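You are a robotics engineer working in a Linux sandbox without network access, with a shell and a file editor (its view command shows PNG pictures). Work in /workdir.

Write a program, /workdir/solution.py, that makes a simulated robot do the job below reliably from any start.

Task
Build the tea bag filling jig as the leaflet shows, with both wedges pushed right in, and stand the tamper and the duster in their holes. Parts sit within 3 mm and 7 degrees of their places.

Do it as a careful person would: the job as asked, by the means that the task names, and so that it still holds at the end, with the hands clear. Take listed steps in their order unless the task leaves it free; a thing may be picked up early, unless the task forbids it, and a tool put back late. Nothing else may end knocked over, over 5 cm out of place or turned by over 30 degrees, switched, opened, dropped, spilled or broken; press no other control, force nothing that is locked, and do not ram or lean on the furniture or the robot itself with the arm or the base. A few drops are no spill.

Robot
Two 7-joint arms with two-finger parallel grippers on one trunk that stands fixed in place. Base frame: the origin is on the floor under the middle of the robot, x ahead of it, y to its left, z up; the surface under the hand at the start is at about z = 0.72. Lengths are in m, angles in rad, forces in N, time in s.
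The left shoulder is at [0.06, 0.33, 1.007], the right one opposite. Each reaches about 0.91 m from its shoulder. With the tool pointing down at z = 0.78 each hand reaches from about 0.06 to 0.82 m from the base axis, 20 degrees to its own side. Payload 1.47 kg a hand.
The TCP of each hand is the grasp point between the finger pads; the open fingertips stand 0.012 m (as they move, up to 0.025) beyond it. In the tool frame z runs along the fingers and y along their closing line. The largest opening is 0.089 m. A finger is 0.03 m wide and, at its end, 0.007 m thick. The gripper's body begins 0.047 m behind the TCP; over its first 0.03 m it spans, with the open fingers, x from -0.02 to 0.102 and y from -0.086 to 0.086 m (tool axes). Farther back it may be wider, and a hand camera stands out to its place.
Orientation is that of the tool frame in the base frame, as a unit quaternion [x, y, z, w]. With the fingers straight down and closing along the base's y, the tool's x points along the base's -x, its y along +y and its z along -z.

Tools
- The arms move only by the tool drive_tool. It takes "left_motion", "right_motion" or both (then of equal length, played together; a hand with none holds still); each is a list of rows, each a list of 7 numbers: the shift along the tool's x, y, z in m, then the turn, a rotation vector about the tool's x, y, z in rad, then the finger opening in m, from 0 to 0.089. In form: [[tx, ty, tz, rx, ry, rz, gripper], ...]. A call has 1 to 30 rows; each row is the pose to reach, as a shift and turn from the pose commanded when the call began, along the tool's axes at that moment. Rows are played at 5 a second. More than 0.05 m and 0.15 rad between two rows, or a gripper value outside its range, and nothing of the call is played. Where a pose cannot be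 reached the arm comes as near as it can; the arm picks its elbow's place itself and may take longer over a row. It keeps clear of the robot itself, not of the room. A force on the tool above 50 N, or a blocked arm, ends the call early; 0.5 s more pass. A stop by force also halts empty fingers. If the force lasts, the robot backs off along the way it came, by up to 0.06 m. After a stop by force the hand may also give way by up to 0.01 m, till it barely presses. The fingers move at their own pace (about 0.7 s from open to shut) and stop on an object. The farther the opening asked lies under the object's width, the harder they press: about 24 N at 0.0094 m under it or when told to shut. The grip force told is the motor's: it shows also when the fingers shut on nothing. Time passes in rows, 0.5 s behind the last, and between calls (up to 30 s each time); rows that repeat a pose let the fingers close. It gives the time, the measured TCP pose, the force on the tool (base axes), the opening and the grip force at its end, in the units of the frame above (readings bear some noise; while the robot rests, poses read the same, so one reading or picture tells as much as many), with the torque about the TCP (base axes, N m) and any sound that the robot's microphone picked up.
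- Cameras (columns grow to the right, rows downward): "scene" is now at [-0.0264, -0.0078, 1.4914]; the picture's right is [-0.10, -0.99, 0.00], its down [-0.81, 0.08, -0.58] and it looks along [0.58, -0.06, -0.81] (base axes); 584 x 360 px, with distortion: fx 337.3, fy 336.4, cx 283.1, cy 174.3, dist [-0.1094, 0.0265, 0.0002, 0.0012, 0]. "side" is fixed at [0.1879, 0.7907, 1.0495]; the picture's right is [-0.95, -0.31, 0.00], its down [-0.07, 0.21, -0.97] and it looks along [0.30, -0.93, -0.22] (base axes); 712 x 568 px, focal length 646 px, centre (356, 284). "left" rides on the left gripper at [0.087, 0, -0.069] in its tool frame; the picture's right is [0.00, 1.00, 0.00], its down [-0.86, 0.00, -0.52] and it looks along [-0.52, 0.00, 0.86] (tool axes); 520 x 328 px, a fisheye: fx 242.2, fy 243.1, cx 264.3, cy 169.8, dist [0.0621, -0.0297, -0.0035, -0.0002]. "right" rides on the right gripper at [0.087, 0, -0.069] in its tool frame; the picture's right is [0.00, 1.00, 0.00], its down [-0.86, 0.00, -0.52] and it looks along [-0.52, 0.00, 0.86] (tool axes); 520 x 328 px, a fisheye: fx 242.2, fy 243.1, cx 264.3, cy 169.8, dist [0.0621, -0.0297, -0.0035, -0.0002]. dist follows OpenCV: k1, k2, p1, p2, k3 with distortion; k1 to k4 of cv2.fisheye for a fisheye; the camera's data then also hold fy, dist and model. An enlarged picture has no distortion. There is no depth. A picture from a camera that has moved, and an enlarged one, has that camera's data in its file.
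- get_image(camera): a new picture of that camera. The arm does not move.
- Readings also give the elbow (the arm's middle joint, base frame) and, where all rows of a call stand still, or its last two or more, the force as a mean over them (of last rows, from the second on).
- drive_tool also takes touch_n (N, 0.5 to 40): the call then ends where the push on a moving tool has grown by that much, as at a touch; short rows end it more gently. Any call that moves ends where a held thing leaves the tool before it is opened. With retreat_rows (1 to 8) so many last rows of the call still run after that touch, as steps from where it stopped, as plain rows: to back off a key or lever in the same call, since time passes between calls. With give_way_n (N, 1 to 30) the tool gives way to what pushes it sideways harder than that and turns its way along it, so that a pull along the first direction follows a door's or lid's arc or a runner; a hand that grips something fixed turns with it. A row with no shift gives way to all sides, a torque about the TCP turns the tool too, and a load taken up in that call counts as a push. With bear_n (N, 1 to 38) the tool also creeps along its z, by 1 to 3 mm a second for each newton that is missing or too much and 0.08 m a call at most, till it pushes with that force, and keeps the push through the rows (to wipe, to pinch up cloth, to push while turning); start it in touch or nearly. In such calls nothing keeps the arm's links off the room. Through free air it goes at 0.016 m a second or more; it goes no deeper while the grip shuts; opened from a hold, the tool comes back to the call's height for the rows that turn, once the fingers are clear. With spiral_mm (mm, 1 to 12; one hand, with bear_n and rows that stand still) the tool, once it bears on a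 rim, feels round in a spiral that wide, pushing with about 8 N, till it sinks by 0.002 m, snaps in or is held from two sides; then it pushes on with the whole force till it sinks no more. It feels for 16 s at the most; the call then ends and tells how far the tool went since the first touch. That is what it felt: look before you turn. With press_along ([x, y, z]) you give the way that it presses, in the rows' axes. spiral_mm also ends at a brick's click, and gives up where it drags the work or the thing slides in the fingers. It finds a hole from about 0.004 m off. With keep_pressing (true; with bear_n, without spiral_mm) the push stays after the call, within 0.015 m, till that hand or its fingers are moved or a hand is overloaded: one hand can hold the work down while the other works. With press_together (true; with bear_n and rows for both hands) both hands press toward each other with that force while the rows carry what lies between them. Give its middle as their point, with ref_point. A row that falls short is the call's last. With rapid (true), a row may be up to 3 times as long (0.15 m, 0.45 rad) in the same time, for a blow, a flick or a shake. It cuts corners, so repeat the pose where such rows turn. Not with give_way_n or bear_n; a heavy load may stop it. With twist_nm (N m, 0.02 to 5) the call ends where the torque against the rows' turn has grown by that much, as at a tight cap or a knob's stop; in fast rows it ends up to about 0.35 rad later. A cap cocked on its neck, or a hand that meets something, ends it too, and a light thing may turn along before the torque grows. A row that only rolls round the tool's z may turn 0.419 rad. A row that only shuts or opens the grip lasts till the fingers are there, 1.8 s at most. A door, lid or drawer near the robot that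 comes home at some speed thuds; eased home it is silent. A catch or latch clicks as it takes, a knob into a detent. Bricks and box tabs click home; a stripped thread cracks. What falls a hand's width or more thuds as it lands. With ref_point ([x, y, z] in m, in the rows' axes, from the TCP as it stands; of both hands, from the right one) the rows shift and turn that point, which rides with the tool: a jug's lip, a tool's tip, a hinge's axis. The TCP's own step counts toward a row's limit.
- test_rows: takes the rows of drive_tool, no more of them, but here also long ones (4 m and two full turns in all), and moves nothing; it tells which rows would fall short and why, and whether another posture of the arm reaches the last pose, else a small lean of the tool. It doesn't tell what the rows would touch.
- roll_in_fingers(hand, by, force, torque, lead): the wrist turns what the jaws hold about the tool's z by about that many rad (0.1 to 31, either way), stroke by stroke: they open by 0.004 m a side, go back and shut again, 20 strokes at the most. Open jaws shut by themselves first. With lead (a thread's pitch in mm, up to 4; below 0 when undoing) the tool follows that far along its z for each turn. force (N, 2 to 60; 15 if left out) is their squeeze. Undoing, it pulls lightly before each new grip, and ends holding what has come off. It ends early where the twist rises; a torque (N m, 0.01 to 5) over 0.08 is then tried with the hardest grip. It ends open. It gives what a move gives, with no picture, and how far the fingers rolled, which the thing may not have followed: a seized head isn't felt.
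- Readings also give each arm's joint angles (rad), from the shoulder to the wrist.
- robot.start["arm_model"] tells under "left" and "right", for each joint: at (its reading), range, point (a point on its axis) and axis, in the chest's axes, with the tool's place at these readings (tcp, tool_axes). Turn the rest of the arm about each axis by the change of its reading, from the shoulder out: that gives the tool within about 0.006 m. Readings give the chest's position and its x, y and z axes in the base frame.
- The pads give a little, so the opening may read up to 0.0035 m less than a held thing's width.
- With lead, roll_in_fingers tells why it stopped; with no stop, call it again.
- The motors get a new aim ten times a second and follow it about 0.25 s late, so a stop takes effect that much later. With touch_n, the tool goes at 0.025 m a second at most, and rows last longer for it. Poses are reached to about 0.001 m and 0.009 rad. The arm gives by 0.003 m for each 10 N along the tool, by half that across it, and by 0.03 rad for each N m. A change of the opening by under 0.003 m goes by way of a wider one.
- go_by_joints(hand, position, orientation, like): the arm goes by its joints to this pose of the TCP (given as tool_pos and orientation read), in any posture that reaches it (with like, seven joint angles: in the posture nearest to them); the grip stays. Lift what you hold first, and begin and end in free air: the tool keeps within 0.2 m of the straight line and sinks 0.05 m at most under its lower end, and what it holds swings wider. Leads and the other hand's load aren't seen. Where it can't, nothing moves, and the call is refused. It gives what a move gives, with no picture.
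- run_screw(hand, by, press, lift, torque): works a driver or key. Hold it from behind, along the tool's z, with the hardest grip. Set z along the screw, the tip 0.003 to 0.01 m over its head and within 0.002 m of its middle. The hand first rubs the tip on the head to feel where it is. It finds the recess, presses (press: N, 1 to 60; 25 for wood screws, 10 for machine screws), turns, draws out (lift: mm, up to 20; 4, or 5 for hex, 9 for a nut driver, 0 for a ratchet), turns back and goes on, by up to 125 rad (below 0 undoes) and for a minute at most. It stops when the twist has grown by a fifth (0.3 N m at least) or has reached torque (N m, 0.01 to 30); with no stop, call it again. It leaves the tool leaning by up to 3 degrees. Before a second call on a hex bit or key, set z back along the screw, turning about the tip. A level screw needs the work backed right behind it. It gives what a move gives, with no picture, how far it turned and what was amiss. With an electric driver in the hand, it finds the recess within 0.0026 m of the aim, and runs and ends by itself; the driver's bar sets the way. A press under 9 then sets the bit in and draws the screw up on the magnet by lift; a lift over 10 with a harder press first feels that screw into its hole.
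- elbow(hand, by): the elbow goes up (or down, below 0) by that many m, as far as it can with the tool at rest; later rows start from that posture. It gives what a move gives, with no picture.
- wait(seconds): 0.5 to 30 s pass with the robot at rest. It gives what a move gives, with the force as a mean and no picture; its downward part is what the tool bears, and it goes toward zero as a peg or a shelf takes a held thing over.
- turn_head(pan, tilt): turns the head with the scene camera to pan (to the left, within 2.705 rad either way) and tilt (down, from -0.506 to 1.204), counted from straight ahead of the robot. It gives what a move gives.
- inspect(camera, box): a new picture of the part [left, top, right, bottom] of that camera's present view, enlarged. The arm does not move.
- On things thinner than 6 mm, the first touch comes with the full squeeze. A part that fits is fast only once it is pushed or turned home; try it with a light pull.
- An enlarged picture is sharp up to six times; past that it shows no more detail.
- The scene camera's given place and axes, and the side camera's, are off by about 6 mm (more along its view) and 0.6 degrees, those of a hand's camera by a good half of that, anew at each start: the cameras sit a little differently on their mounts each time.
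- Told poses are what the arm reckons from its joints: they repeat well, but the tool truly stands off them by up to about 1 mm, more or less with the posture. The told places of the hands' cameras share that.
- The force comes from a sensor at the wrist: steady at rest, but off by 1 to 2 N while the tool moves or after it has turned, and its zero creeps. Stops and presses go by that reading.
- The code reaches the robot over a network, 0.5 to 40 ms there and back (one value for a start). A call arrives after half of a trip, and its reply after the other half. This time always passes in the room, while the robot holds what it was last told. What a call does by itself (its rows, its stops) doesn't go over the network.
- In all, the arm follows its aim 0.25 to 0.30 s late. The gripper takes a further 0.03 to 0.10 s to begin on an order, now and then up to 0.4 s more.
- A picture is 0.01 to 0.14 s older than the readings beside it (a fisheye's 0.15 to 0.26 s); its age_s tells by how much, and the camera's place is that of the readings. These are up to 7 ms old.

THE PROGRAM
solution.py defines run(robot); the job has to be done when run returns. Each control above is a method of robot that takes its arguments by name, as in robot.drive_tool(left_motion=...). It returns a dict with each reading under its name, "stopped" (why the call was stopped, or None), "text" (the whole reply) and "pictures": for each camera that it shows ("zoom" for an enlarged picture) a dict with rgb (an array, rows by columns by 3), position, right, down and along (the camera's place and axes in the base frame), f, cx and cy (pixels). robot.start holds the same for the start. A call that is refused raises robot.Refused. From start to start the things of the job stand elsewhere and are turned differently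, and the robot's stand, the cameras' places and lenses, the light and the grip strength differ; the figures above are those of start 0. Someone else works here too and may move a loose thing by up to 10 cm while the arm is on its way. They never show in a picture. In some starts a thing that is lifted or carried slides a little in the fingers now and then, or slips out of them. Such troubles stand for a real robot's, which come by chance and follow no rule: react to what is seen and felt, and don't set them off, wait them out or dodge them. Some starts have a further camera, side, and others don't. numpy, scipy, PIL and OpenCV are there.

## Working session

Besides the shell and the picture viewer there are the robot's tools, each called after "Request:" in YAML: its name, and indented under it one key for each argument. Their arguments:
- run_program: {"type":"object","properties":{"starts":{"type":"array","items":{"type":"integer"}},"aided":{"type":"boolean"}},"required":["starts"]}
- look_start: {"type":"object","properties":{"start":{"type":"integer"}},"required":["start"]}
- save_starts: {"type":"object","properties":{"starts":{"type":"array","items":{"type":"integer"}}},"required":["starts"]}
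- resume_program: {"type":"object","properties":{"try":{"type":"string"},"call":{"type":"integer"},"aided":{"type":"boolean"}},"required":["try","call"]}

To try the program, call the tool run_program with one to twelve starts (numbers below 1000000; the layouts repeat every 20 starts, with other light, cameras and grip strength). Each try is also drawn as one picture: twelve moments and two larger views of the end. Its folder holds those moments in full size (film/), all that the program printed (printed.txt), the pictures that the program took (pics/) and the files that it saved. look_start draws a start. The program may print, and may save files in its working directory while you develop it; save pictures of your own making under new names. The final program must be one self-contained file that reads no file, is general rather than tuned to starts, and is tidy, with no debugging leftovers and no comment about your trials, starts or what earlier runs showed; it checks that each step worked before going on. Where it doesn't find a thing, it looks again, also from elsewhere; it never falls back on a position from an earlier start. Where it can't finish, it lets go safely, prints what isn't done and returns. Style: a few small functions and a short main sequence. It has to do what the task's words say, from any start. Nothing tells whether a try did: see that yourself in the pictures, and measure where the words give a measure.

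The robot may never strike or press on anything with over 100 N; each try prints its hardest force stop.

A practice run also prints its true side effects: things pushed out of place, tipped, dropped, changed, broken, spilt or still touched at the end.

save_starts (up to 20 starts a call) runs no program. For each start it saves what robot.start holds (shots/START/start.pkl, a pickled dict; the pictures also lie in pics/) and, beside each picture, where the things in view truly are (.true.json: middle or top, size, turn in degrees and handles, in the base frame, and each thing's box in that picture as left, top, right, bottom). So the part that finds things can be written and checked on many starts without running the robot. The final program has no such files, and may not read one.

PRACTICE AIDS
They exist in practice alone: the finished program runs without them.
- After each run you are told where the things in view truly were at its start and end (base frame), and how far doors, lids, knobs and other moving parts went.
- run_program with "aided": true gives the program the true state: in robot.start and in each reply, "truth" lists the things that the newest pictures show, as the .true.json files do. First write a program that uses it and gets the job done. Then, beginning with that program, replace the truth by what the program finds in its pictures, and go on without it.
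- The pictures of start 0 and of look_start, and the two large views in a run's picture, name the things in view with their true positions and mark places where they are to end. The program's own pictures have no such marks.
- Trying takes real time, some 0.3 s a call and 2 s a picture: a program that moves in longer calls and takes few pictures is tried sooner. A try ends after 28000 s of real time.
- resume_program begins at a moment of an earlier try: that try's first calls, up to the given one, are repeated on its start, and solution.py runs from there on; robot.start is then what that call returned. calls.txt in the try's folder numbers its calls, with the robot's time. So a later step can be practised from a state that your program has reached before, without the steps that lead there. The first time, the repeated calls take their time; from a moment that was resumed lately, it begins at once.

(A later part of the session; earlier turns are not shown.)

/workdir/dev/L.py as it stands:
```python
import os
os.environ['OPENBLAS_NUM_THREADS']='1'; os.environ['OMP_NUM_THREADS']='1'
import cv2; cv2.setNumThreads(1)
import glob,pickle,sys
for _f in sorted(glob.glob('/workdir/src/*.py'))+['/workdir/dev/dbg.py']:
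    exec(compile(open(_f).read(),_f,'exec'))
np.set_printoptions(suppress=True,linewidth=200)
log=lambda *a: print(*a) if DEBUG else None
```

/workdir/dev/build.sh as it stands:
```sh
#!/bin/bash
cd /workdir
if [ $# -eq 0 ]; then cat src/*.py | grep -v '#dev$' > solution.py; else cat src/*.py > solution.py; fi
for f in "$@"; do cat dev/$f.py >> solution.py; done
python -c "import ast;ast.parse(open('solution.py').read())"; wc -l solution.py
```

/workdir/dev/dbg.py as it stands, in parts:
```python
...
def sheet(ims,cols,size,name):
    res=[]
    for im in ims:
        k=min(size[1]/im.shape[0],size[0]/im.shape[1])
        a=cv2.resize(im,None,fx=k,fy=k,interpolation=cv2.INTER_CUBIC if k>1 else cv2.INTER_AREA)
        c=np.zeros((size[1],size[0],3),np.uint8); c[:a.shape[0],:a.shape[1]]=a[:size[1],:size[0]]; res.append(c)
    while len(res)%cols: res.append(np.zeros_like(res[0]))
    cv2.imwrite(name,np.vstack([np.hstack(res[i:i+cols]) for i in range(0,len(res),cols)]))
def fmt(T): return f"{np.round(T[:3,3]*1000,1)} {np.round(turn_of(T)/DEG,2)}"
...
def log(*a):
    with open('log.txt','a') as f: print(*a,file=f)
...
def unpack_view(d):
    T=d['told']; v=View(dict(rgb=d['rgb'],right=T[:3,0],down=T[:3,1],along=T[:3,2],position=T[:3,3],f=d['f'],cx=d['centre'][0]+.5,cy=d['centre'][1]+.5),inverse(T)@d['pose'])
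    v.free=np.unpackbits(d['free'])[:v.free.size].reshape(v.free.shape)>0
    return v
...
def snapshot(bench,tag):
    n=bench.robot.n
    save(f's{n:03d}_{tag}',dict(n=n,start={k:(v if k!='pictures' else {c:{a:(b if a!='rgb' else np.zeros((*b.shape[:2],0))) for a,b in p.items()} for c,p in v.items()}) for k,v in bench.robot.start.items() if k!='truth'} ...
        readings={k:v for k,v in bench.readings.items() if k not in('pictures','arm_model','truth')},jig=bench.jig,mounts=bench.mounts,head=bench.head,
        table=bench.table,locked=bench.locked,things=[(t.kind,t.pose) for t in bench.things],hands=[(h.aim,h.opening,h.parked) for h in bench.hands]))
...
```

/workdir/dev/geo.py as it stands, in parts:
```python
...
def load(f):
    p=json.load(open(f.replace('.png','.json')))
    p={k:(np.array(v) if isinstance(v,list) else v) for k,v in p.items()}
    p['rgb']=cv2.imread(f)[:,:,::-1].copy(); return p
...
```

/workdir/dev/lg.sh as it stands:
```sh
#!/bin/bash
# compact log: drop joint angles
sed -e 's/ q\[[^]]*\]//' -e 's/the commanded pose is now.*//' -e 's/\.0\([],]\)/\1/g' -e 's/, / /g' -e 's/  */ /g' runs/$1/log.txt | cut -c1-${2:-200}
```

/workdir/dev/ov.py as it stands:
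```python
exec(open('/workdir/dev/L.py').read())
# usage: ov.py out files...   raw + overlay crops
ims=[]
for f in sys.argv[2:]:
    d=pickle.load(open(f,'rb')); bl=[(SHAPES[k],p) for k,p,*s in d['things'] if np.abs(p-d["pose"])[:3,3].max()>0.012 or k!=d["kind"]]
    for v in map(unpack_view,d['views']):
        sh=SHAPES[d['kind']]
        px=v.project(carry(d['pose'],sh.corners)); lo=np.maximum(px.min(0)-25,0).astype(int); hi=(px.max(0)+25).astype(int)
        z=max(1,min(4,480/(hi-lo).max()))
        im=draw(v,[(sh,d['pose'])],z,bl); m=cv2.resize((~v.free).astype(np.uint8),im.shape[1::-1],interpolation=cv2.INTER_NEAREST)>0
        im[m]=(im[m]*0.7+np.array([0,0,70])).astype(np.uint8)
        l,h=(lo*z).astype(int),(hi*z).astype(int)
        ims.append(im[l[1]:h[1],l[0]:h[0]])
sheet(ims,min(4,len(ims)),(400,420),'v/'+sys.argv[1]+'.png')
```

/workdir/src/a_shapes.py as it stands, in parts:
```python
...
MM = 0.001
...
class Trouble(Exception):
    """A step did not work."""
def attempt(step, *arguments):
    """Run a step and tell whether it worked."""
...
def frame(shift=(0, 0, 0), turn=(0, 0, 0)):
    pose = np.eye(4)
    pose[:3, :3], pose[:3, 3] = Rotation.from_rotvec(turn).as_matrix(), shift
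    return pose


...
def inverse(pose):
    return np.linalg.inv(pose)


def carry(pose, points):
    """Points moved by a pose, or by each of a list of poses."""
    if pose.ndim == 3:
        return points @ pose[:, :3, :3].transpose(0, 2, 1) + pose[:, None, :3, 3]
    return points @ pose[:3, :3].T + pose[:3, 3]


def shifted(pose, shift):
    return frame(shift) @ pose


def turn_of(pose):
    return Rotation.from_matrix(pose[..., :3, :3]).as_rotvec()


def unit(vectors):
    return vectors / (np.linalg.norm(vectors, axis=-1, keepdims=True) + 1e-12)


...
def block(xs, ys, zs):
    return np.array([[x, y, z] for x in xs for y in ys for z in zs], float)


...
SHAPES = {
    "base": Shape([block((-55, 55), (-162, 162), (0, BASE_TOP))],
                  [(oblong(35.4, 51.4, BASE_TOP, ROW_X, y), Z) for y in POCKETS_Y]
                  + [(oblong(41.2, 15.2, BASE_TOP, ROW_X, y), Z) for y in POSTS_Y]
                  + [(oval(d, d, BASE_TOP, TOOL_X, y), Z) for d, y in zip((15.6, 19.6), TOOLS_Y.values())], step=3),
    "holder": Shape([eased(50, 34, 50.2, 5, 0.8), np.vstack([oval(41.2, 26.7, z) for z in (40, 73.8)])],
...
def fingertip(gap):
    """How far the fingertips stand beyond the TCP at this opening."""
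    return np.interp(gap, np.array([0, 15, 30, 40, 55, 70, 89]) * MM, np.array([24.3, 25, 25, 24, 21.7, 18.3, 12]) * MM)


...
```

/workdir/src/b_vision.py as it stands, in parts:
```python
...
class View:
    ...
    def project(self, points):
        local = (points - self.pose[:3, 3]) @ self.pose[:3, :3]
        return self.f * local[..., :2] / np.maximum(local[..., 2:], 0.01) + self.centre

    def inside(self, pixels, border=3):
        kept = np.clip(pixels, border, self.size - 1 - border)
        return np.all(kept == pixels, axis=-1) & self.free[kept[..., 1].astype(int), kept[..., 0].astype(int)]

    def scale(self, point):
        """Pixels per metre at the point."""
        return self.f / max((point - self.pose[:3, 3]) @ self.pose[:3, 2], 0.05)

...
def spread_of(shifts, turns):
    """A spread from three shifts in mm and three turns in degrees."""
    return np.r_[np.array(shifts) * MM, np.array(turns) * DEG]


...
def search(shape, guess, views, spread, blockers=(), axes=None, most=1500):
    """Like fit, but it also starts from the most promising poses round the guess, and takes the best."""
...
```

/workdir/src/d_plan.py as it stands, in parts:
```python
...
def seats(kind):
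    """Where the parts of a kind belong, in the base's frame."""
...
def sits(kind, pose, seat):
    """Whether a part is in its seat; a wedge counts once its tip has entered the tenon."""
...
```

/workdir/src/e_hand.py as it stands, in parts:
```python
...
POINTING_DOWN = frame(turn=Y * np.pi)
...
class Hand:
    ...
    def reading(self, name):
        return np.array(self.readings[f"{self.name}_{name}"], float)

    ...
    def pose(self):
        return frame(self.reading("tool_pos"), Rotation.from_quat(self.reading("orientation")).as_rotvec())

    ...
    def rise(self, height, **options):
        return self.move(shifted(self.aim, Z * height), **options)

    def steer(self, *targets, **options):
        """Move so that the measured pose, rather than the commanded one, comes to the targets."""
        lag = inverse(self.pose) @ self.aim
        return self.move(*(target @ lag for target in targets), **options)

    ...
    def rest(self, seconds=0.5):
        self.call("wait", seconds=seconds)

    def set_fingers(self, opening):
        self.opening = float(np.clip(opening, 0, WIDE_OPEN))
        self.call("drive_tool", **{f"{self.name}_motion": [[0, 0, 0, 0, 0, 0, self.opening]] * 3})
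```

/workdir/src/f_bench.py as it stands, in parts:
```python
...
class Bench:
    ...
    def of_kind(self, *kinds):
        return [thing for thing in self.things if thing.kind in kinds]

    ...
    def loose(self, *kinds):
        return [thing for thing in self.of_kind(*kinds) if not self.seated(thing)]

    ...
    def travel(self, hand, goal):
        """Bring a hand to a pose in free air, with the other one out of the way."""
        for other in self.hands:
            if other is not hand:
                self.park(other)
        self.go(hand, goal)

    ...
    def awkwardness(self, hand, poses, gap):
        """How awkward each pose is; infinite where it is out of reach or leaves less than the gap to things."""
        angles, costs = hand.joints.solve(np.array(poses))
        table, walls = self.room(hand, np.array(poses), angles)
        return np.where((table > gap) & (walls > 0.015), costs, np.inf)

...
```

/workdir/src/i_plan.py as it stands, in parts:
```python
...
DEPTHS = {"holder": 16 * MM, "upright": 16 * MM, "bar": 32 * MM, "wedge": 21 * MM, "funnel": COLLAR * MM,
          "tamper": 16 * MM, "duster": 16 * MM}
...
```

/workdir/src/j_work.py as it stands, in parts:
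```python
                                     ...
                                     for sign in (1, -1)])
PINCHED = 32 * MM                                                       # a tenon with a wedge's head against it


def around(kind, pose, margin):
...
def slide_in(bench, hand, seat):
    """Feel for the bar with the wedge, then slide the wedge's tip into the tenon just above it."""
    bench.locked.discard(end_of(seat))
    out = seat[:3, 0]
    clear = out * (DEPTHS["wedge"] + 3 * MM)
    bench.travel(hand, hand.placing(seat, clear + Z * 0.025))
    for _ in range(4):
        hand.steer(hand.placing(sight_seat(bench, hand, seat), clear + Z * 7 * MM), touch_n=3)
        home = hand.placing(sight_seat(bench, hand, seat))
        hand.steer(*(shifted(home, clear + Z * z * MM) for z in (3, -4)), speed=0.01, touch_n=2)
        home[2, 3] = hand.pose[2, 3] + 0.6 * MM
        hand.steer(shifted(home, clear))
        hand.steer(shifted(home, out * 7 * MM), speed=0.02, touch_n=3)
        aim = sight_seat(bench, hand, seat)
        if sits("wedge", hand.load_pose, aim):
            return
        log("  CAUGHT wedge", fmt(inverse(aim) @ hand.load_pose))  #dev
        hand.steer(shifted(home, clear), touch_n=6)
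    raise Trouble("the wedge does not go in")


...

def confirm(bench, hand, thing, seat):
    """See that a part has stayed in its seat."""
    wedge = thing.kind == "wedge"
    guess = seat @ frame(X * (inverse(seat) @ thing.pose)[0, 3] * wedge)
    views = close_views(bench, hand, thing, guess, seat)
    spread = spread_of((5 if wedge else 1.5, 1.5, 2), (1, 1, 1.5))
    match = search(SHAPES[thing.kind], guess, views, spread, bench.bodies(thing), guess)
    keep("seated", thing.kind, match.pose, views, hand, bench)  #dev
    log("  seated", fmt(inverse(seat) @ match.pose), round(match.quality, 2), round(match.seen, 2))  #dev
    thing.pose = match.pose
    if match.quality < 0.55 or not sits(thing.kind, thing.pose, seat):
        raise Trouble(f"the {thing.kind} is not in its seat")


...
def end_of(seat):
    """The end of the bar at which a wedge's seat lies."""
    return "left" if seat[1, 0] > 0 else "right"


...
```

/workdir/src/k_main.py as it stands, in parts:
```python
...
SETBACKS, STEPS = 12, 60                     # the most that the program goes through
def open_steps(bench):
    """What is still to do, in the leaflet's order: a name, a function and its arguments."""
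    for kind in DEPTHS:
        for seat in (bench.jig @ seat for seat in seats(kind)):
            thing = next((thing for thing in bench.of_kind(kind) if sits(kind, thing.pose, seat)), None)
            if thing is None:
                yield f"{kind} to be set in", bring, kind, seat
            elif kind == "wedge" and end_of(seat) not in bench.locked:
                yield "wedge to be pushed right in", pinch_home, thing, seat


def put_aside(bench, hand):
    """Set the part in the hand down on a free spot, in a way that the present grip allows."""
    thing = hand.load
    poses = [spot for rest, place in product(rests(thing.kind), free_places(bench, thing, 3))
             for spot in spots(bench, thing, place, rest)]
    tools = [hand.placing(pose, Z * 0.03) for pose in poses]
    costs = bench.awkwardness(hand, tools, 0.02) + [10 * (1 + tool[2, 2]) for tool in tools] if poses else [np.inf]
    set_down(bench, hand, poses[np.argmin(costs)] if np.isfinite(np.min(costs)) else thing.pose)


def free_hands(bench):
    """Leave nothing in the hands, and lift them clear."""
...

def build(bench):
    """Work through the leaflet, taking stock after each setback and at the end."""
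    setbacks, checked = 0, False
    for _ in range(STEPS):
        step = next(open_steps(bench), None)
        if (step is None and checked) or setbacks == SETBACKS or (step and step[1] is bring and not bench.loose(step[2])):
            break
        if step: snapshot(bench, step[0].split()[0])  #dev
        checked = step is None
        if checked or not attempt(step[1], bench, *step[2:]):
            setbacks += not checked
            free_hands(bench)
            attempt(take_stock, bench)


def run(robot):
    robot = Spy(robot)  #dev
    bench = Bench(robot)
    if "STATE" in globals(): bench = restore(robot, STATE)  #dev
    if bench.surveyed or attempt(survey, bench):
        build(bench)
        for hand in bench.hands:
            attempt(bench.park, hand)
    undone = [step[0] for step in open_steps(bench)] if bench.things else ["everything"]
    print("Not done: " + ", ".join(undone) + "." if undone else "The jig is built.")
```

View /workdir/v/w.png

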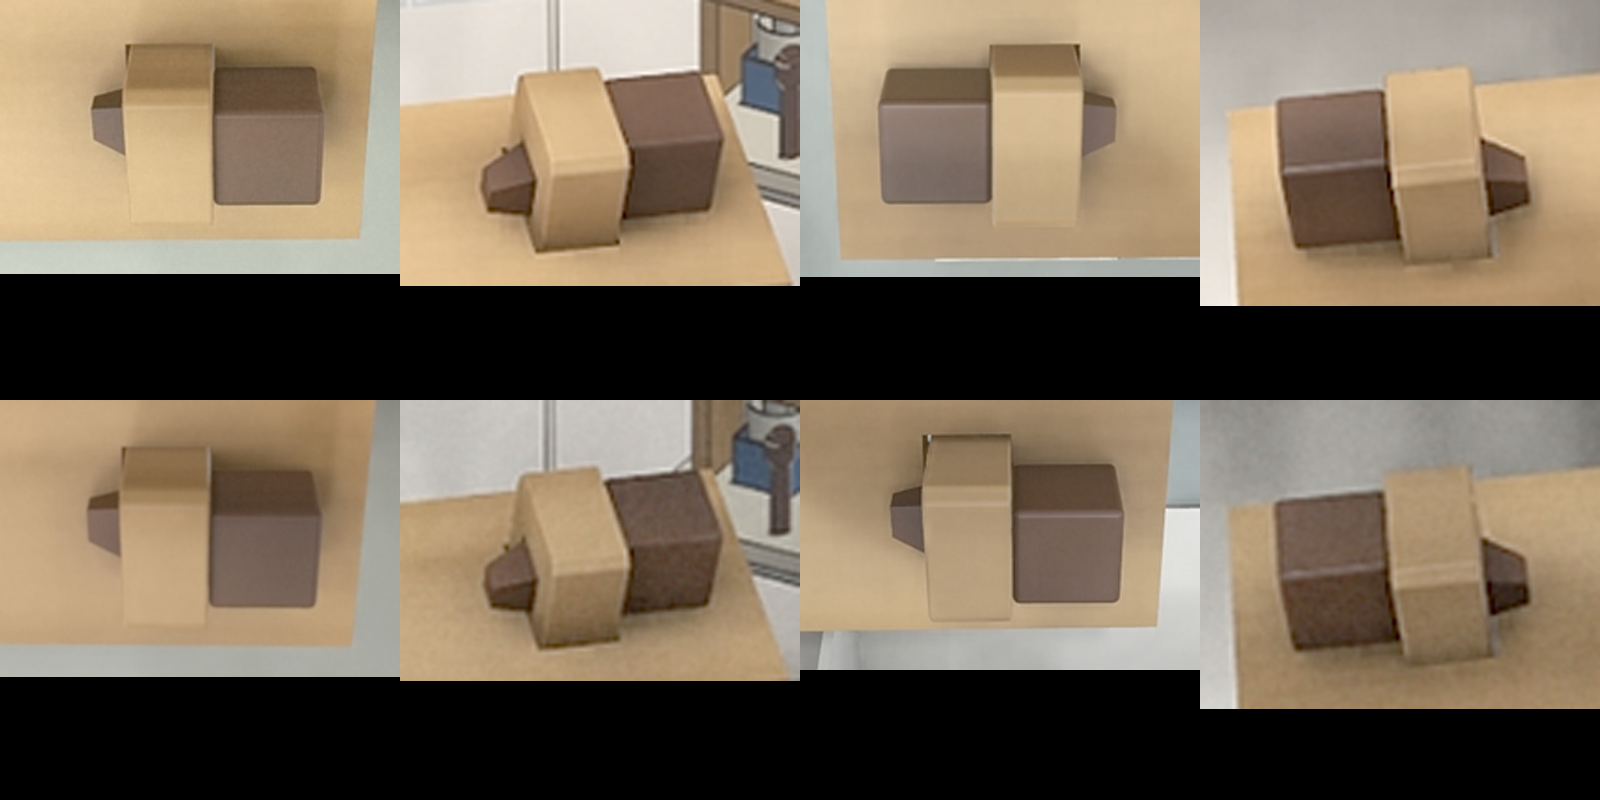

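```bash
cd /workdir; for s in 1 47 57 28 36 24 54 49; do echo == $s; grep -e 'stock wedge' -e 'stock upright' -e 'stock bar' runs/019_start$s/log.txt | tail -5; done | cut -c1-100 | head -24; cat > dev/t30.py <<'E'
exec(open('/workdir/dev/L.py').read())
ims=[]
for r in sys.argv[1:]:
    d=pickle.load(open(sorted(glob.glob(f'runs/{r}/v*.pkl'))[-1],'rb')); vs=[unpack_view(v) for v in d['views']]
    for seat in seats('wedge'):
        P=d['jig']@seat; pts=carry(P,block((-0.03,0.03),(-0.02,0.02),(0,0.022)))
        ok=[v for v in vs if v.inside(v.project(pts)).all()]
        ok.sort(key=lambda v:-v.scale(P[:3,3])*np.linalg.norm(np.cross(unit(P[:3,3]-v.pose[:3,3]),Y))**3)
        for v in ok[:2]:
            px=v.project(pts); lo=np.maximum(px.min(0),0).astype(int); hi=px.max(0).astype(int)
            ims.append((255*(v.rgb/255)**0.6).astype(np.uint8)[lo[1]:hi[1],lo[0]:hi[0],::-1])
        m=search(SHAPES['wedge'],P,vs,spread_of((2,2,1),(1,1,2)),[(SHAPES[k],p) for k,p in d['things'] if k!='wedge'])
        u=[p for k,p in d['things'] if k=='upright' and np.linalg.norm(p[:2,3]-P[:2,3])<0.03][0]
        mu=search(SHAPES['upright'],u,vs,spread_of((2,2,1),(1,1,2)),[(SHAPES[k],p) for k,p in d['things'] if k!='upright'])
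        J=inverse(d['jig'])
        print(r,'wedge',fmt(J@m.pose),'upright foot/top',np.round(carry(J@mu.pose,np.array([[0,0,0],[0,0,0.116]]))*1000,1).tolist())
sheet(ims,4,(400,330),'v/w.png')
E
python dev/t30.py 019_start57 019_start28 019_start1
```

```text
== 1
   stock bar True 0.81 1.49 [ 0.1 -0.3 -0.2] [-0.07  0.22 -0.1 ]
   stock upright True 0.66 1.15 [-0.1  0.4  0.3] [-0.22  0.25  1.14]
   stock upright True 0.72 1.28 [0.5 0.8 0.1] [ 0.12 -0.03 -0.52]
   stock wedge True 0.76 1.39 [ 0.7 -0.9  0.5] [0.08 0.12 0.32]
   stock wedge True 0.7 1.23 [0.6 0.8 0.7] [ 0.12 -0.26  0.44]
== 47
   stock bar True 0.89 1.64 [-0.2 -0.2 -0.1] [ 0.19  0.   -0.05]
   stock upright True 0.85 1.44 [-0.4 -0.  -0.3] [-0.2   0.26  0.01]
   stock upright True 0.81 1.4 [-0.6  0.5  0.9] [-0.06  0.09  0.54]
   stock wedge True 0.91 1.63 [1.4 0.3 0.3] [-0.02 -0.09  0.99]
   stock wedge True 0.95 1.69 [-0.9 -0.2  0.4] [-0.06 -0.21 -0.61]
== 57
   stock upright True 0.83 1.43 [-0.2  0.   0.1] [ 0.07 -0.06 -0.12]
   stock upright True 0.81 1.4 [-0.6 -0.4  0.4] [ 0.04  0.24 -0.21]
   stock wedge True 0.85 1.52 [1.2 0.1 0.5] [ 0.01 -0.18  0.77]
   stock wedge True 0.86 1.62 [-0.8 -0.6 -0.2] [ 0.02 -0.46 -0.67]
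   stock bar True 0.9 1.65 [-0.3 -0.2 -0.4] [ 0.29  0.02 -0.03]
== 28
   stock bar True 0.83 1.57 [ 0.3 -0.6 -0.1] [ 0.29  0.04 -0.12]
   stock upright True 0.79 1.35 [ 0.3 -0.4  0.3] [-0.53 -0.23 -0.32]
   stock upright True 0.76 1.35 [-0.4  0.   0. ] [ 0.09  0.04 -0.77]
   stock wedge True 0.74 1.36 [ 1.   0.1 -0.3] [ 0.01 -0.01  0.18]
   stock wedge True 0.8 1.49 [-0.3 -0.1  0.2] [ 0.   -0.19  0.38]
019_start57 wedge [  20.5 -147.1  115.6] [ -0.06  -0.1  -89.15] upright foot/top [[20.3, -140.3, 8.7], [18.5, -139.8, 124.7]]
019_start57 wedge [ 20.7 144.8 115.6] [ 0.19 -0.36 89.45] upright foot/top [[20.3, 139.7, 8.6], [19.0, 139.5, 124.6]]
019_start28 wedge [  20.6 -147.3  114.9] [  0.04  -0.02 -89.78] upright foot/top [[20.0, -139.7, 8.2], [19.6, -140.2, 124.2]]
019_start28 wedge [ 20.6 145.5 115.2] [ 0.1  -0.06 89.46] upright foot/top [[20.9, 139.7, 8.4], [18.8, 139.9, 124.3]]
019_start1 wedge [  20.8 -148.2  115.7] [  0.09  -0.21 -90.24] upright foot/top [[20.3, -140.3, 9.2], [19.8, -140.7, 125.2]]
019_start1 wedge [ 20.8 146.2 115.2] [-0.04  0.06 89.75] upright foot/top [[20.0, 139.4, 7.5], [19.0, 140.4, 123.5]]
```

View /workdir/v/w.png

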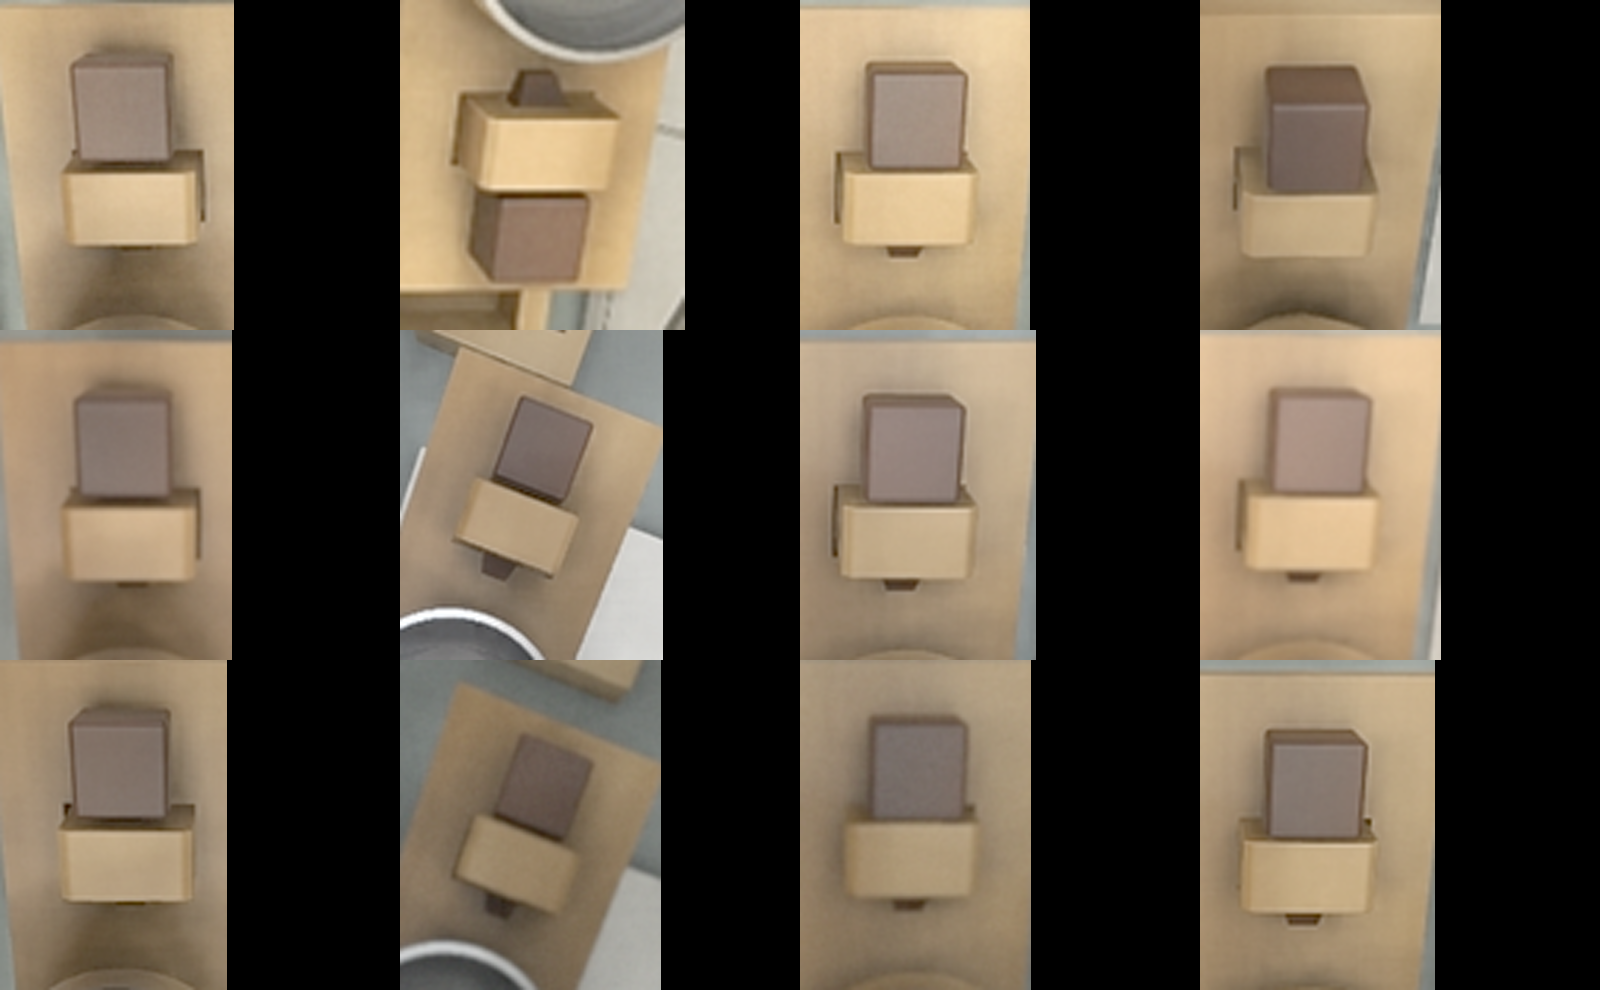

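```bash
cd /workdir; for s in 1 47 54 49 57 28 36 24; do echo "$s $(grep -h PINCH runs/019_start$s/log.txt | tr '\n' ' ')"; done; dev/lg.sh 019_start57 150 | grep -B13 '^PINCH left' | cut -c1-150;  dev/lg.sh 019_start36 150 | grep -B13 '^PINCH left' | head -6 | cut -c1-150; grep -n 'locked\|end_of' src/*.py dev/dbg.py | cut -c1-120
```

```text
1 PINCH right 12.5 PINCH left 11.0 
47 PINCH right 13.2 PINCH left 13.7 
54 PINCH right 6.8 PINCH left 6.7 
49 PINCH right 12.8 PINCH left 13.2 
57 PINCH right 13.7 PINCH left 13.4 
28 PINCH right 10.6 PINCH left 10.2 
36 PINCH right 12.8 PINCH left 7.4 
24 PINCH right 13.1 PINCH left 7.1 
 vs seat [24.1 -0. 6.4] [ 0.08 -0.11 0.63]
 #332 543s l drive [-2.5 -0.3 10.2 -1.3 2 11 6] {'touch_n': 2} -> [660.4 81 864.9] F[-0.5 0 0.8] g18.0 stopped in row 6 (left hand): the force on the 
 #333 544s l drive [-0.1 0.6 -0.6 3.6 2 -5.5 6] -> [659.4 81.4 864.8] F[-0.2 -0.4 0.1] g18.0 
 #334 545s l drive [16.9 -0.3 3.5 2.7 -6.6 1.5 6] {'touch_n': 3} -> [659.9 64.5 866.1] F[-0.8 1.7 0.9] g18.0 
 reg [-0. -8.2 0.4] [0.06 0.03 0.05] 0.8 0.21
 reg [ 0.8 -6. 0.7] [ 0.02 -0.08 -0.03] 0.79 0.39
 held [-1.3 0.1 0.9] [-0.09 1.3 0.04] 0.89 0.42
 vs seat [14.3 -0.1 -0.1] [-0.43 1.13 0.17]
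 #338 549s l drive [0 0 0 0 0 0 24] -> [659.8 64.4 866] F[-0.2 0.1 -0.2] g24.1 
 #339 551s l drive [18.8 -0.3 -77.7 -0 -0 0 24] -> [659.3 63.9 946.8] F[-0.2 0 -0.2] g24.1 
 reg [ 0.2 -2. 0. ] [0.09 0.01 0.03] 0.91 0.22
 reg [ 0.6 -0.1 0.3] [ 0.04 -0.08 -0.02] 0.94 0.41
 seated [13.4 0.1 -1.1] [0.04 0.04 0.28] 0.82 0.57
PINCH left 13.4
 vs seat [23.7 0.4 7.1] [-0.25 -0.12 0.21]
 #407 681s l drive [-8.5 -0.6 7.3 -5.6 2.1 -0.8 6] {'touch_n': 2} -> [660.7 37.9 868.2] F[0.1 -0.1 0.5] g18.0 stopped in row 7 (left hand): the force 
 #408 682s l drive [0.8 -0.3 -0 -3.8 0.2 -1.6 6] -> [661.4 36.5 869.6] F[0.2 0 -0.1] g18.0 
 #409 683s l drive [10.3 0.4 12.4 8.8 4 -2.2 6] {'touch_n': 3} -> [661.1 20.7 868.3] F[-0.7 0.2 -0.2] g18.0 
 reg [0.1 0.2 0.7] [ 0.04 -0.04 -0.06] 0.94 0.24
 reg [1.9 0.5 0.4] [ 0.01 0.08 -0.13] 0.96 0.37
src/f_bench.py:11:        self.things, self.surveyed, self.at_first, self.locked = [], False, None, set()
src/j_work.py:115:    bench.locked.discard(end_of(seat))
src/j_work.py:186:def end_of(seat):
src/j_work.py:220:    bench.locked.add(end_of(seat))
src/k_main.py:15:            elif kind == "wedge" and end_of(seat) not in bench.locked:
dev/dbg.py:98:        table=bench.table,locked=bench.locked,things=[(t.kind,t.pose) for t in bench.things],hands=[(h.aim
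dev/dbg.py:103:    b.locked=d.get('locked',set())
```

```bash
cd /workdir; rm -rf src_old4; cp -r src src_old4; python - <<'E'
p='src/j_work.py'; s=open(p).read()
s=s.replace('''    bench.locked.discard(end_of(seat))
''','')
s=s.replace('''hand.steer(shifted(home, out * 7 * MM), speed=0.02, touch_n=3)''','''hand.steer(shifted(home, out * 12.5 * MM), speed=0.02, touch_n=3)''')
s=s.replace('''    guess = seat @ frame(X * (inverse(seat) @ thing.pose)[0, 3] * wedge)
''','''    guess = seat @ frame(X * standing_out(thing, seat) * wedge)
''')
s=s.replace('''def confirm(bench, hand, thing, seat):''','''def standing_out(wedge, seat):
    return (inverse(seat) @ wedge.pose)[0, 3]


def confirm(bench, hand, thing, seat):''')
a=s.index('def end_of(seat)')
s=s[:a]+'''def reach_down(bench, seat, opening, offset):
    """Lower the fingers of the handier arm to a wedge's height, closing along it, this far out from its seat."""
    options = []
    for hand, turn, lean in product(bench.hands, np.radians((-90, 90)), np.radians((0, 10, 20, 30))):
        tips = frame(carry(seat, X * offset + Z * (11.5 + 5 * np.tan(lean)) * MM), -Y * lean) @ frame(turn=turn_of(seat))
        pose = tips @ frame(Z * fingertip(PINCHED), Z * turn) @ POINTING_DOWN
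        cost = bench.awkwardness(hand, [shifted(pose, Z * height) for height in (0.04, 0.08)], 0).sum()
        options.append((cost + 0.5 * hand.parked + 2 * lean, hand, pose))
    cost, hand, pose = min(options, key=lambda option: option[0])
    if not np.isfinite(cost):
        raise Trouble("the wedge is out of reach")
    hand.set_fingers(opening)
    bench.travel(hand, shifted(pose, Z * 0.03))
    if hand.steer(pose, touch_n=4):
        raise Trouble("the fingers met something on the way to the wedge")
    return hand, shifted(pose, -seat[:3, 0] * offset)


def pinch_home(bench, wedge, seat):
    """Squeeze the wedge's head against the tenon in small steps, so that the loose frame does not rock."""
    short, middle, out = standing_out(wedge, seat), HEAD_END - PINCHED / 2, seat[:3, 0]
    hand, pose = reach_down(bench, seat, PINCHED + short + 14 * MM, middle + short / 2)
    log("PINCH", hand.name, round(short * 1000, 1))  #dev
    for left in np.linspace(short, 0, 1 + max(1, int(short / 0.0033))):
        hand.opening = PINCHED + left + MM
        hand.steer(shifted(pose, out * (middle + max(left - MM, 0) / 2)), speed=0.005)
    hand.set_fingers(0)
    hand.rest()
    short = hand.reading("finger_gap") - PINCHED
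    wedge.pose = seat @ frame(X * short)
    hand.set_fingers(PINCHED + 18 * MM)
    hand.rise(0.06, speed=0.08)
    confirm(bench, hand, wedge, seat)
    if abs(short) > 1.5 * MM:
        raise Trouble("the wedge is not right in")


def nudge_home(bench, wedge, seat):
    """Push a wedge that has crept out back with the shut fingers; the funnels leave no room to pinch it."""
    home, out = HEAD_END + FINGER_THICK, seat[:3, 0]
    hand, pose = reach_down(bench, seat, 0, home + standing_out(wedge, seat) + 6 * MM)
    log("NUDGE", hand.name, round(standing_out(wedge, seat) * 1000, 1))  #dev
    hand.steer(shifted(pose, out * home), speed=0.005, touch_n=4)
    hand.steer(shifted(pose, out * (home + 6 * MM)))
    hand.rise(0.06, speed=0.08)
    wedge.pose = seat
    confirm(bench, hand, wedge, seat)
    if standing_out(wedge, seat) > RIGHT_IN:
        raise Trouble("the wedge is not right in")
'''
s=s.replace('''PINCHED = 32 * MM                                                       # a tenon with a wedge's head against it
''','''PINCHED = 32 * MM                                                       # a tenon with a wedge's head against it
HEAD_END, FINGER_THICK, RIGHT_IN = 19.5 * MM, 7 * MM, 1.8 * MM
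''')
open(p,'w').write(s)
p='src/k_main.py'; s=open(p).read()
a=s.index('    for kind in DEPTHS:\n'); b=s.index('def put_aside')
s=s[:a]+'''    for kind in DEPTHS:
        places = [bench.jig @ seat for seat in seats(kind)]
        things = [next((thing for thing in bench.of_kind(kind) if sits(kind, thing.pose, seat)), None) for seat in places]
        for thing, seat in zip(things, places):
            if thing is None:
                yield f"{kind} to be set in", bring, kind, seat
        for thing, seat in zip(things, places):
            if thing and kind == "wedge" and standing_out(thing, seat) > RIGHT_IN:
                crowded = any(np.linalg.norm(other.middle - thing.middle) < 0.08 for other in bench.of_kind("funnel"))
                yield "wedge to be pushed right in", nudge_home if crowded else pinch_home, thing, seat


'''+s[b:]
open(p,'w').write(s)
p='src/f_bench.py'; s=open(p).read()
s=s.replace("self.things, self.surveyed, self.at_first, self.locked = [], False, None, set()","self.things, self.surveyed, self.at_first = [], False, None")
open(p,'w').write(s)
p='dev/dbg.py'; s=open(p).read()
s=s.replace("locked=bench.locked,","").replace("    b.locked=d.get('locked',set())\n","")
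open(p,'w').write(s)
E
cat dev/mkres.py; ls runs/019_start57/s*; grep -c . runs/019_start57/calls.txt; tail -3 runs/019_start57/calls.txt | cut -c1-200
```

```text
# usage: mkres.py snapshot.pkl  -> dev/x_state.py
import sys,base64,zlib,pickle,glob,os
d=pickle.load(open(sys.argv[1],'rb')); D=os.path.dirname(sys.argv[1])
if len(sys.argv)>2: D=sys.argv[2]
d['first']=(pickle.load(open(sorted(glob.glob(D+'/v*.pkl'))[0],'rb'))['views'],pickle.load(open(sorted(glob.glob(D+'/s*_*.pkl'))[0],'rb'))['things'])
open('/workdir/dev/x_state.py','w').write("\nimport base64,zlib\nSTATE=pickle.loads(zlib.decompress(base64.b64decode(%r)))\n"%base64.b64encode(zlib.compress(pickle.dumps(d))).decode())
print('call',d['n'])
runs/019_start57/s039_holder.pkl
runs/019_start57/s061_holder.pkl
runs/019_start57/s085_holder.pkl
runs/019_start57/s109_holder.pkl
runs/019_start57/s134_upright.pkl
runs/019_start57/s158_upright.pkl
runs/019_start57/s181_bar.pkl
runs/019_start57/s193_bar.pkl
runs/019_start57/s239_bar.pkl
runs/019_start57/s275_wedge.pkl
runs/019_start57/s302_wedge.pkl
runs/019_start57/s314_wedge.pkl
runs/019_start57/s342_wedge.pkl
runs/019_start57/s355_funnel.pkl
runs/019_start57/s379_funnel.pkl
runs/019_start57/s403_funnel.pkl
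runs/019_start57/s427_funnel.pkl
runs/019_start57/s450_tamper.pkl
runs/019_start57/s474_duster.pkl
runs/019_start57/solution.py
534
532 837.9 s wait
533 838.0 s inspect
534 852.2 s go_by_joints
```

```bash
cd /workdir; python - <<'E'
p='src/j_work.py'; s=open(p).read()
s=s.replace('''HEAD_END, FINGER_THICK, RIGHT_IN = 19.5 * MM, 7 * MM, 1.8 * MM
''','''HEAD_END, FINGER_THICK, RIGHT_IN = 19.5 * MM, 6.2 * MM, 1.6 * MM
''')
s=s.replace('''    if abs(short) > 1.5 * MM:
        raise Trouble("the wedge is not right in")


def nudge''','''    if abs(short) > MM:
        raise Trouble("the wedge is not right in")
    wedge.pose = seat @ frame(X * short)


def nudge''')
s=s.replace('''    short = hand.reading("finger_gap") - PINCHED
    wedge.pose = seat @ frame(X * short)
''','''    short, wedge.pose = hand.reading("finger_gap") - PINCHED, seat
''')
open(p,'w').write(s)
p='src/k_main.py'; s=open(p).read()
a=s.index('def build(bench)'); b=s.index('def run(robot)')
s=s[:a]+'''def build(bench):
    """Work through the leaflet, taking stock after each setback and once the last part is in."""
    setbacks, checked = 0, False
    for _ in range(STEPS):
        name, action, *arguments = next(open_steps(bench), (None, None))
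        if (action is None and checked) or setbacks == SETBACKS or (action is bring and not bench.loose(arguments[0])):
            break
        if action: snapshot(bench, name.split()[0])  #dev
        checked = action is None or (checked and action is not bring)
        if action is None or not attempt(action, bench, *arguments):
            setbacks += action is not None
            free_hands(bench)
            attempt(take_stock, bench)


'''+s[b:]
open(p,'w').write(s)
E
grep -h -A8 PINCH runs/01[789]_*/log.txt | grep -e '0.0, 0.0\]  ->' -e '0.0, 0.0, 0.0\]' | grep -o ' g[0-9.]* ' | sort | uniq -c; python dev/mkres.py runs/019_start57/s474_duster.pkl; dev/build.sh dbg x_state
```

```text
      2  g31.5 
      3  g31.6 
      6  g31.7 
      9  g31.9 
     10  g32.0 
      2  g32.1 
call 474
1863 solution.py
```

Request:
resume_program:
  try: "019_start57"
  call: 474

```text
start 57: the program ran to its end; ended at 861 s after 69 calls; force stops 0; side effects: none; picture: runs/020_start57/film.png
truly, at the start (base frame, m): jig base middle [0.64, -0.115, 0.732], turned -90.0 degrees; bag holder middle [0.454, -0.168, 0.757], turned 16.0 degrees; bag holder middle [0.434, -0.52, 0.757], turned -44.0 degrees; bag holder middle [0.515, -0.488, 0.757], turned -81.0 degrees; bag holder middle [0.579, -0.459, 0.757], turned 117.0 degrees; upright middle [0.501, -0.412, 0.783], turned -19.0 degrees; upright middle [0.558, -0.342, 0.783], turned 52.0 degrees; funnel bar middle [0.543, -0.096, 0.726], turned 91.0 degrees; locking wedge middle [0.452, 0.125, 0.729], turned -76.0 degrees; locking wedge middle [0.495, 0.177, 0.729], turned -173.0 degrees; leaf funnel middle [0.47, -0.027, 0.757], turned -180.0 degrees; leaf funnel middle [0.551, 0.291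, 0.757], turned 79.0 degrees; leaf funnel middle [0.572, 0.131, 0.761], turned -89.0 degrees; leaf funnel middle [0.665, 0.254, 0.757], turned -70.0 degrees; leaf tamper middle [0.679, -0.444, 0.771], turned -89.0 degrees; leaf duster middle [0.68, -0.499, 0.772], turned -89.0 degrees
truly, at the end (base frame, m): jig base middle [0.64, -0.115, 0.732], turned -90.0 degrees; bag holder middle [0.66, -0.208, 0.765], turned -90.0 degrees; bag holder middle [0.66, -0.083, 0.765], turned -90.0 degrees; bag holder middle [0.66, -0.022, 0.765], turned -90.0 degrees; bag holder middle [0.66, -0.146, 0.765], turned 91.0 degrees; upright middle [0.66, 0.025, 0.791], turned 90.0 degrees; upright middle [0.66, -0.255, 0.791], turned 90.0 degrees; funnel bar middle [0.66, -0.115, 0.83], turned 90.0 degrees; locking wedge middle [0.661, -0.261, 0.845], turned -90.0 degrees; locking wedge middle [0.661, 0.031, 0.845], turned 90.0 degrees; leaf funnel middle [0.66, -0.208, 0.83], turned 151.0 degrees; leaf funnel middle [0.661, -0.022, 0.83], turned 49.0 degrees; leaf funnel middle [0.66, -0.146, 0.83], turned -119.0 degrees; leaf funnel middle [0.661, -0.084, 0.83], turned -82.0 degrees; leaf tamper middle [0.606, -0.064, 0.775], turned -46.0 degrees; leaf duster middle [0.605, -0.165, 0.776], turned -60.0 degrees
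The jig is built.
```

```bash
cd /workdir; dev/lg.sh 020_start57 150 | grep -B1 -A9 NUDGE; for s in 49 36 24; do echo == $s; dev/lg.sh 019_start$s 160 | awk '/SETBACK/{print p3; print p2; print p1; print; f=1} /adopt/&&f{print} /^PLAN/{f=0; pl=$0} /SETBACK/{print "   was:",pl} {p3=p2;p2=p1;p1=$0}'; done
```

```text
 #536 852s r drive [-0.5 -0.3 30.3 0 2.7 -4.5 0] {'touch_n': 4} -> [658.8 -293.8 871] F[0.4 -0.1 -0.3] g0.0 
NUDGE right 1.8
 #537 854s r drive [0.4 -7.7 -0.2 -0 2.7 5.5 0] {'touch_n': 4} -> [659.7 -285.4 871.5] F[-0.4 -0.4 0.1] g0.0 
 #538 855s r drive [-0.6 6.7 0.3 -0 -7.3 5.5 0] -> [659 -292.6 871.3] F[-0.3 0 -0.3] g0.0 
 #539 856s r drive [-0.1 -0 -60 -0 0 -0 0] -> [658.7 -292.8 930.7] F[-0.1 0.1 -0.4] g0.0 
 reg [-0.5 0.3 0.9] [-0.03 -0.1 -0.07] 0.91 0.27
 reg [ 0.6 -0.5 0.6] [ 0. -0.04 -0.02] 0.93 0.32
 seated [-0. 0.6 -0.4] [-0.1 -0.43 0.11] 0.83 0.52
 #543 861s r go_by -> [259.8 -440 1059.6] F[-0.3 0.1 -0.1] g0.0 
== 49
pick funnel left moved [ 1. 0.4 -1.3] [-0.03 0.17 1.01] 0.93 0.74
 #392 630s l drive [-25.6 -0 66.7 5.7 3.5 -13.1 68] {'touch_n': 5} -> [616.3 248.9 798.6] F[0.1 0 0] g67.8 
 #393 632s l drive [0 0 0 0 0 0 40] -> [616.3 248.9 798.7] F[0.1 0 -0.1] g40.0 
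SETBACK the fingers did not close on the funnel
   was: PLAN funnel funnel left 1.16 [-7.050e+01 4.068e+02 -2.000e-01] [4.000e-02 2.000e-02 1.216e+02] [20. 93. 72.] [ 0. 0. 120.]
 adopt funnel 1.21 10 [-189.1 375. 6.8] [-8.88 73.04 13.47]
== 36
 #112 204s r go_by -> [576.1 -567.7 960.2] F[0 -0.1 0.1] g66.0 
 #113 206s r drive [0.1 -0.1 120 0 -0 -0 66] -> [576.3 -567.9 840.6] F[0.2 -0.2 0.4] g66.0 
pick holder right moved [-2.8 -0.3 -0.2] [-0.01 0.3 0.26] 0.58 0.48
SETBACK the holder is not where it was
   was: PLAN holder holder right 0.84 [-6.510e+01 -4.037e+02 2.000e-01] [ -0.03 -0.05 -15.3 ] [-170. -350. 0.] [ -0. -0. -135.19]
 adopt holder 1.54 10 [-6.510e+01 -4.034e+02 1.000e-01] [-6.0000e-02 0.0000e+00 1.6472e+02]
 #151 271s r go_by -> [575.9 -567.8 879.2] F[-0.5 -0.1 0] g66.0 
 #152 272s r drive [0 -0 40 0 -0 -0 66] -> [576.2 -568.1 840.4] F[-0.5 0 0.4] g66.0 
pick holder right moved [-2.3 -0.1 0.4] [-0.01 0.03 -0.08] 0.56 0.49
SETBACK the holder is not where it was
   was: PLAN holder holder right 0.84 [-6.510e+01 -4.034e+02 1.000e-01] [ -0. -0.04 -15.28] [-1.698e+02 -3.499e+02 -1.000e-01] [-2.0000e-02 3.0000e-02 -1.3516e+02]
 adopt holder 1.55 10 [-6.500e+01 -4.036e+02 1.000e-01] [-1.0000e-02 1.0000e-02 1.6485e+02]
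 #209 373s r drive [0 0 0 0 0 0 22] -> [473.5 -516.9 772.4] F[-0.2 0 0.1] g34.0 
 #210 375s r drive [-0.9 0 -120 -0 -0 0 22] -> [473.6 -516.4 892.2] F[0.2 0 -0.6] g34.0 
 #211 377s r go_by -> [662.6 -91.9 963.9] F[-0.7 1.8 -0.1] g22.1 stopped (right hand): the held thing left the tool; 
SETBACK the right hand was stopped on its way (stopped (right hand): the held thing left the tool; 
   was: PLAN holder holder right 0.03 [-169.8 -350. 0. ] [4.000e-02 3.000e-02 4.486e+01] [20. 93. 8.] [ 0. 0. 90.]
 adopt holder 1.63 10 [ -80.2 -288.5 0.6] [ 0.09 0.13 55.4 ]
== 24
 #291 480s r go_by -> [505.9 45.1 906.4] F[0 -0.1 -0.3] g67.9 
 #292 482s r drive [-0 -0 40 0 -0 0 68] -> [506.1 45.1 867.2] F[0.3 0 0] g67.9 
pick funnel right moved [ 0. -0.1 -0.1] [-0.02 0.03 0.07] 0.18 0.78
SETBACK the funnel is not where it was
   was: PLAN funnel funnel right 0.26 [-3.360e+01 2.105e+02 1.000e-01] [-3.0000e-02 3.0000e-02 1.0461e+02] [ 20. -93. 72.] [ 0. 0. 90.]
 adopt funnel 1.25 10 [-139.7 205.7 7. ] [-2.53 73.48 1.09]
```

```bash
cd /workdir; R=runs/019_start36; grep '^pick' $R/log.txt | head -8; ls $R/k*pick_holder*; python dev/ov.py p $(ls $R/k*pick_holder* | sed -n 4,6p); cat runs/01[89]_*/log.txt | grep '^pick' | awk '{print $2, $(NF-1)}' | sort | awk '{a[$1]=a[$1]" "$2} END{for(k in a) print k, substr(a[k],1,90)}'
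```

```text
pick holder right moved [ 1.6 -1.9  0.3] [-0.12  0.17  2.97] 0.84 0.85
pick holder right moved [-0.5 -0.4  0.9] [-0.06  0.01  0.69] 0.88 0.86
pick holder right moved [0.9 1.1 0.4] [-0.04 -0.31 -0.85] 0.88 0.86
pick holder right moved [-2.8 -0.3 -0.2] [-0.01  0.3   0.26] 0.58 0.48
pick holder right moved [-2.3 -0.1  0.4] [-0.01  0.03 -0.08] 0.56 0.49
pick holder right moved [-2.9  0.9  0.5] [-0.06  0.16  1.05] 0.8 0.45
pick holder right moved [ 0.9 -2.5  0.6] [ 0.01 -0.41 -0.04] 0.88 0.86
pick holder right moved [-0.4 -2.3  0. ] [-0.02 -0.03 -0.08] 0.89 0.85
runs/019_start36/k001_pick_holder.pkl
runs/019_start36/k005_pick_holder.pkl
runs/019_start36/k009_pick_holder.pkl
runs/019_start36/k013_pick_holder.pkl
runs/019_start36/k014_pick_holder.pkl
runs/019_start36/k015_pick_holder.pkl
runs/019_start36/k017_pick_holder.pkl
runs/019_start36/k018_pick_holder.pkl
wedge  0.76 0.81 0.83 0.83 0.85 0.86 0.86 0.88 0.88 0.88 0.88 0.89 0.89 0.89 0.9 0.91 0.91 0.92 
funnel  0.18 0.23 0.52 0.65 0.72 0.75 0.77 0.8 0.84 0.86 0.87 0.88 0.88 0.89 0.89 0.89 0.9 0.9 0.
tamper  0.77 0.84 0.88 0.93 0.95 0.95 0.95 0.96 0.96 0.98 0.98 0.98
upright  0.74 0.74 0.77 0.8 0.81 0.82 0.83 0.83 0.83 0.83 0.84 0.84 0.84 0.85 0.85 0.86 0.87 0.88 
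holder  0.56 0.58 0.67 0.74 0.78 0.79 0.8 0.82 0.82 0.82 0.83 0.83 0.84 0.84 0.84 0.84 0.84 0.85 
duster  0.75 0.77 0.78 0.78 0.81 0.81 0.82 0.82 0.83 0.85 0.85 0.86
bar  0.91 1.0 1.0 1.0 1.0 1.0 1.0 1.0 1.0 1.0 1.0 1.0 1.0 1.0 1.0 1.0 1.0 1.0 1.0 1.0 1.0
```

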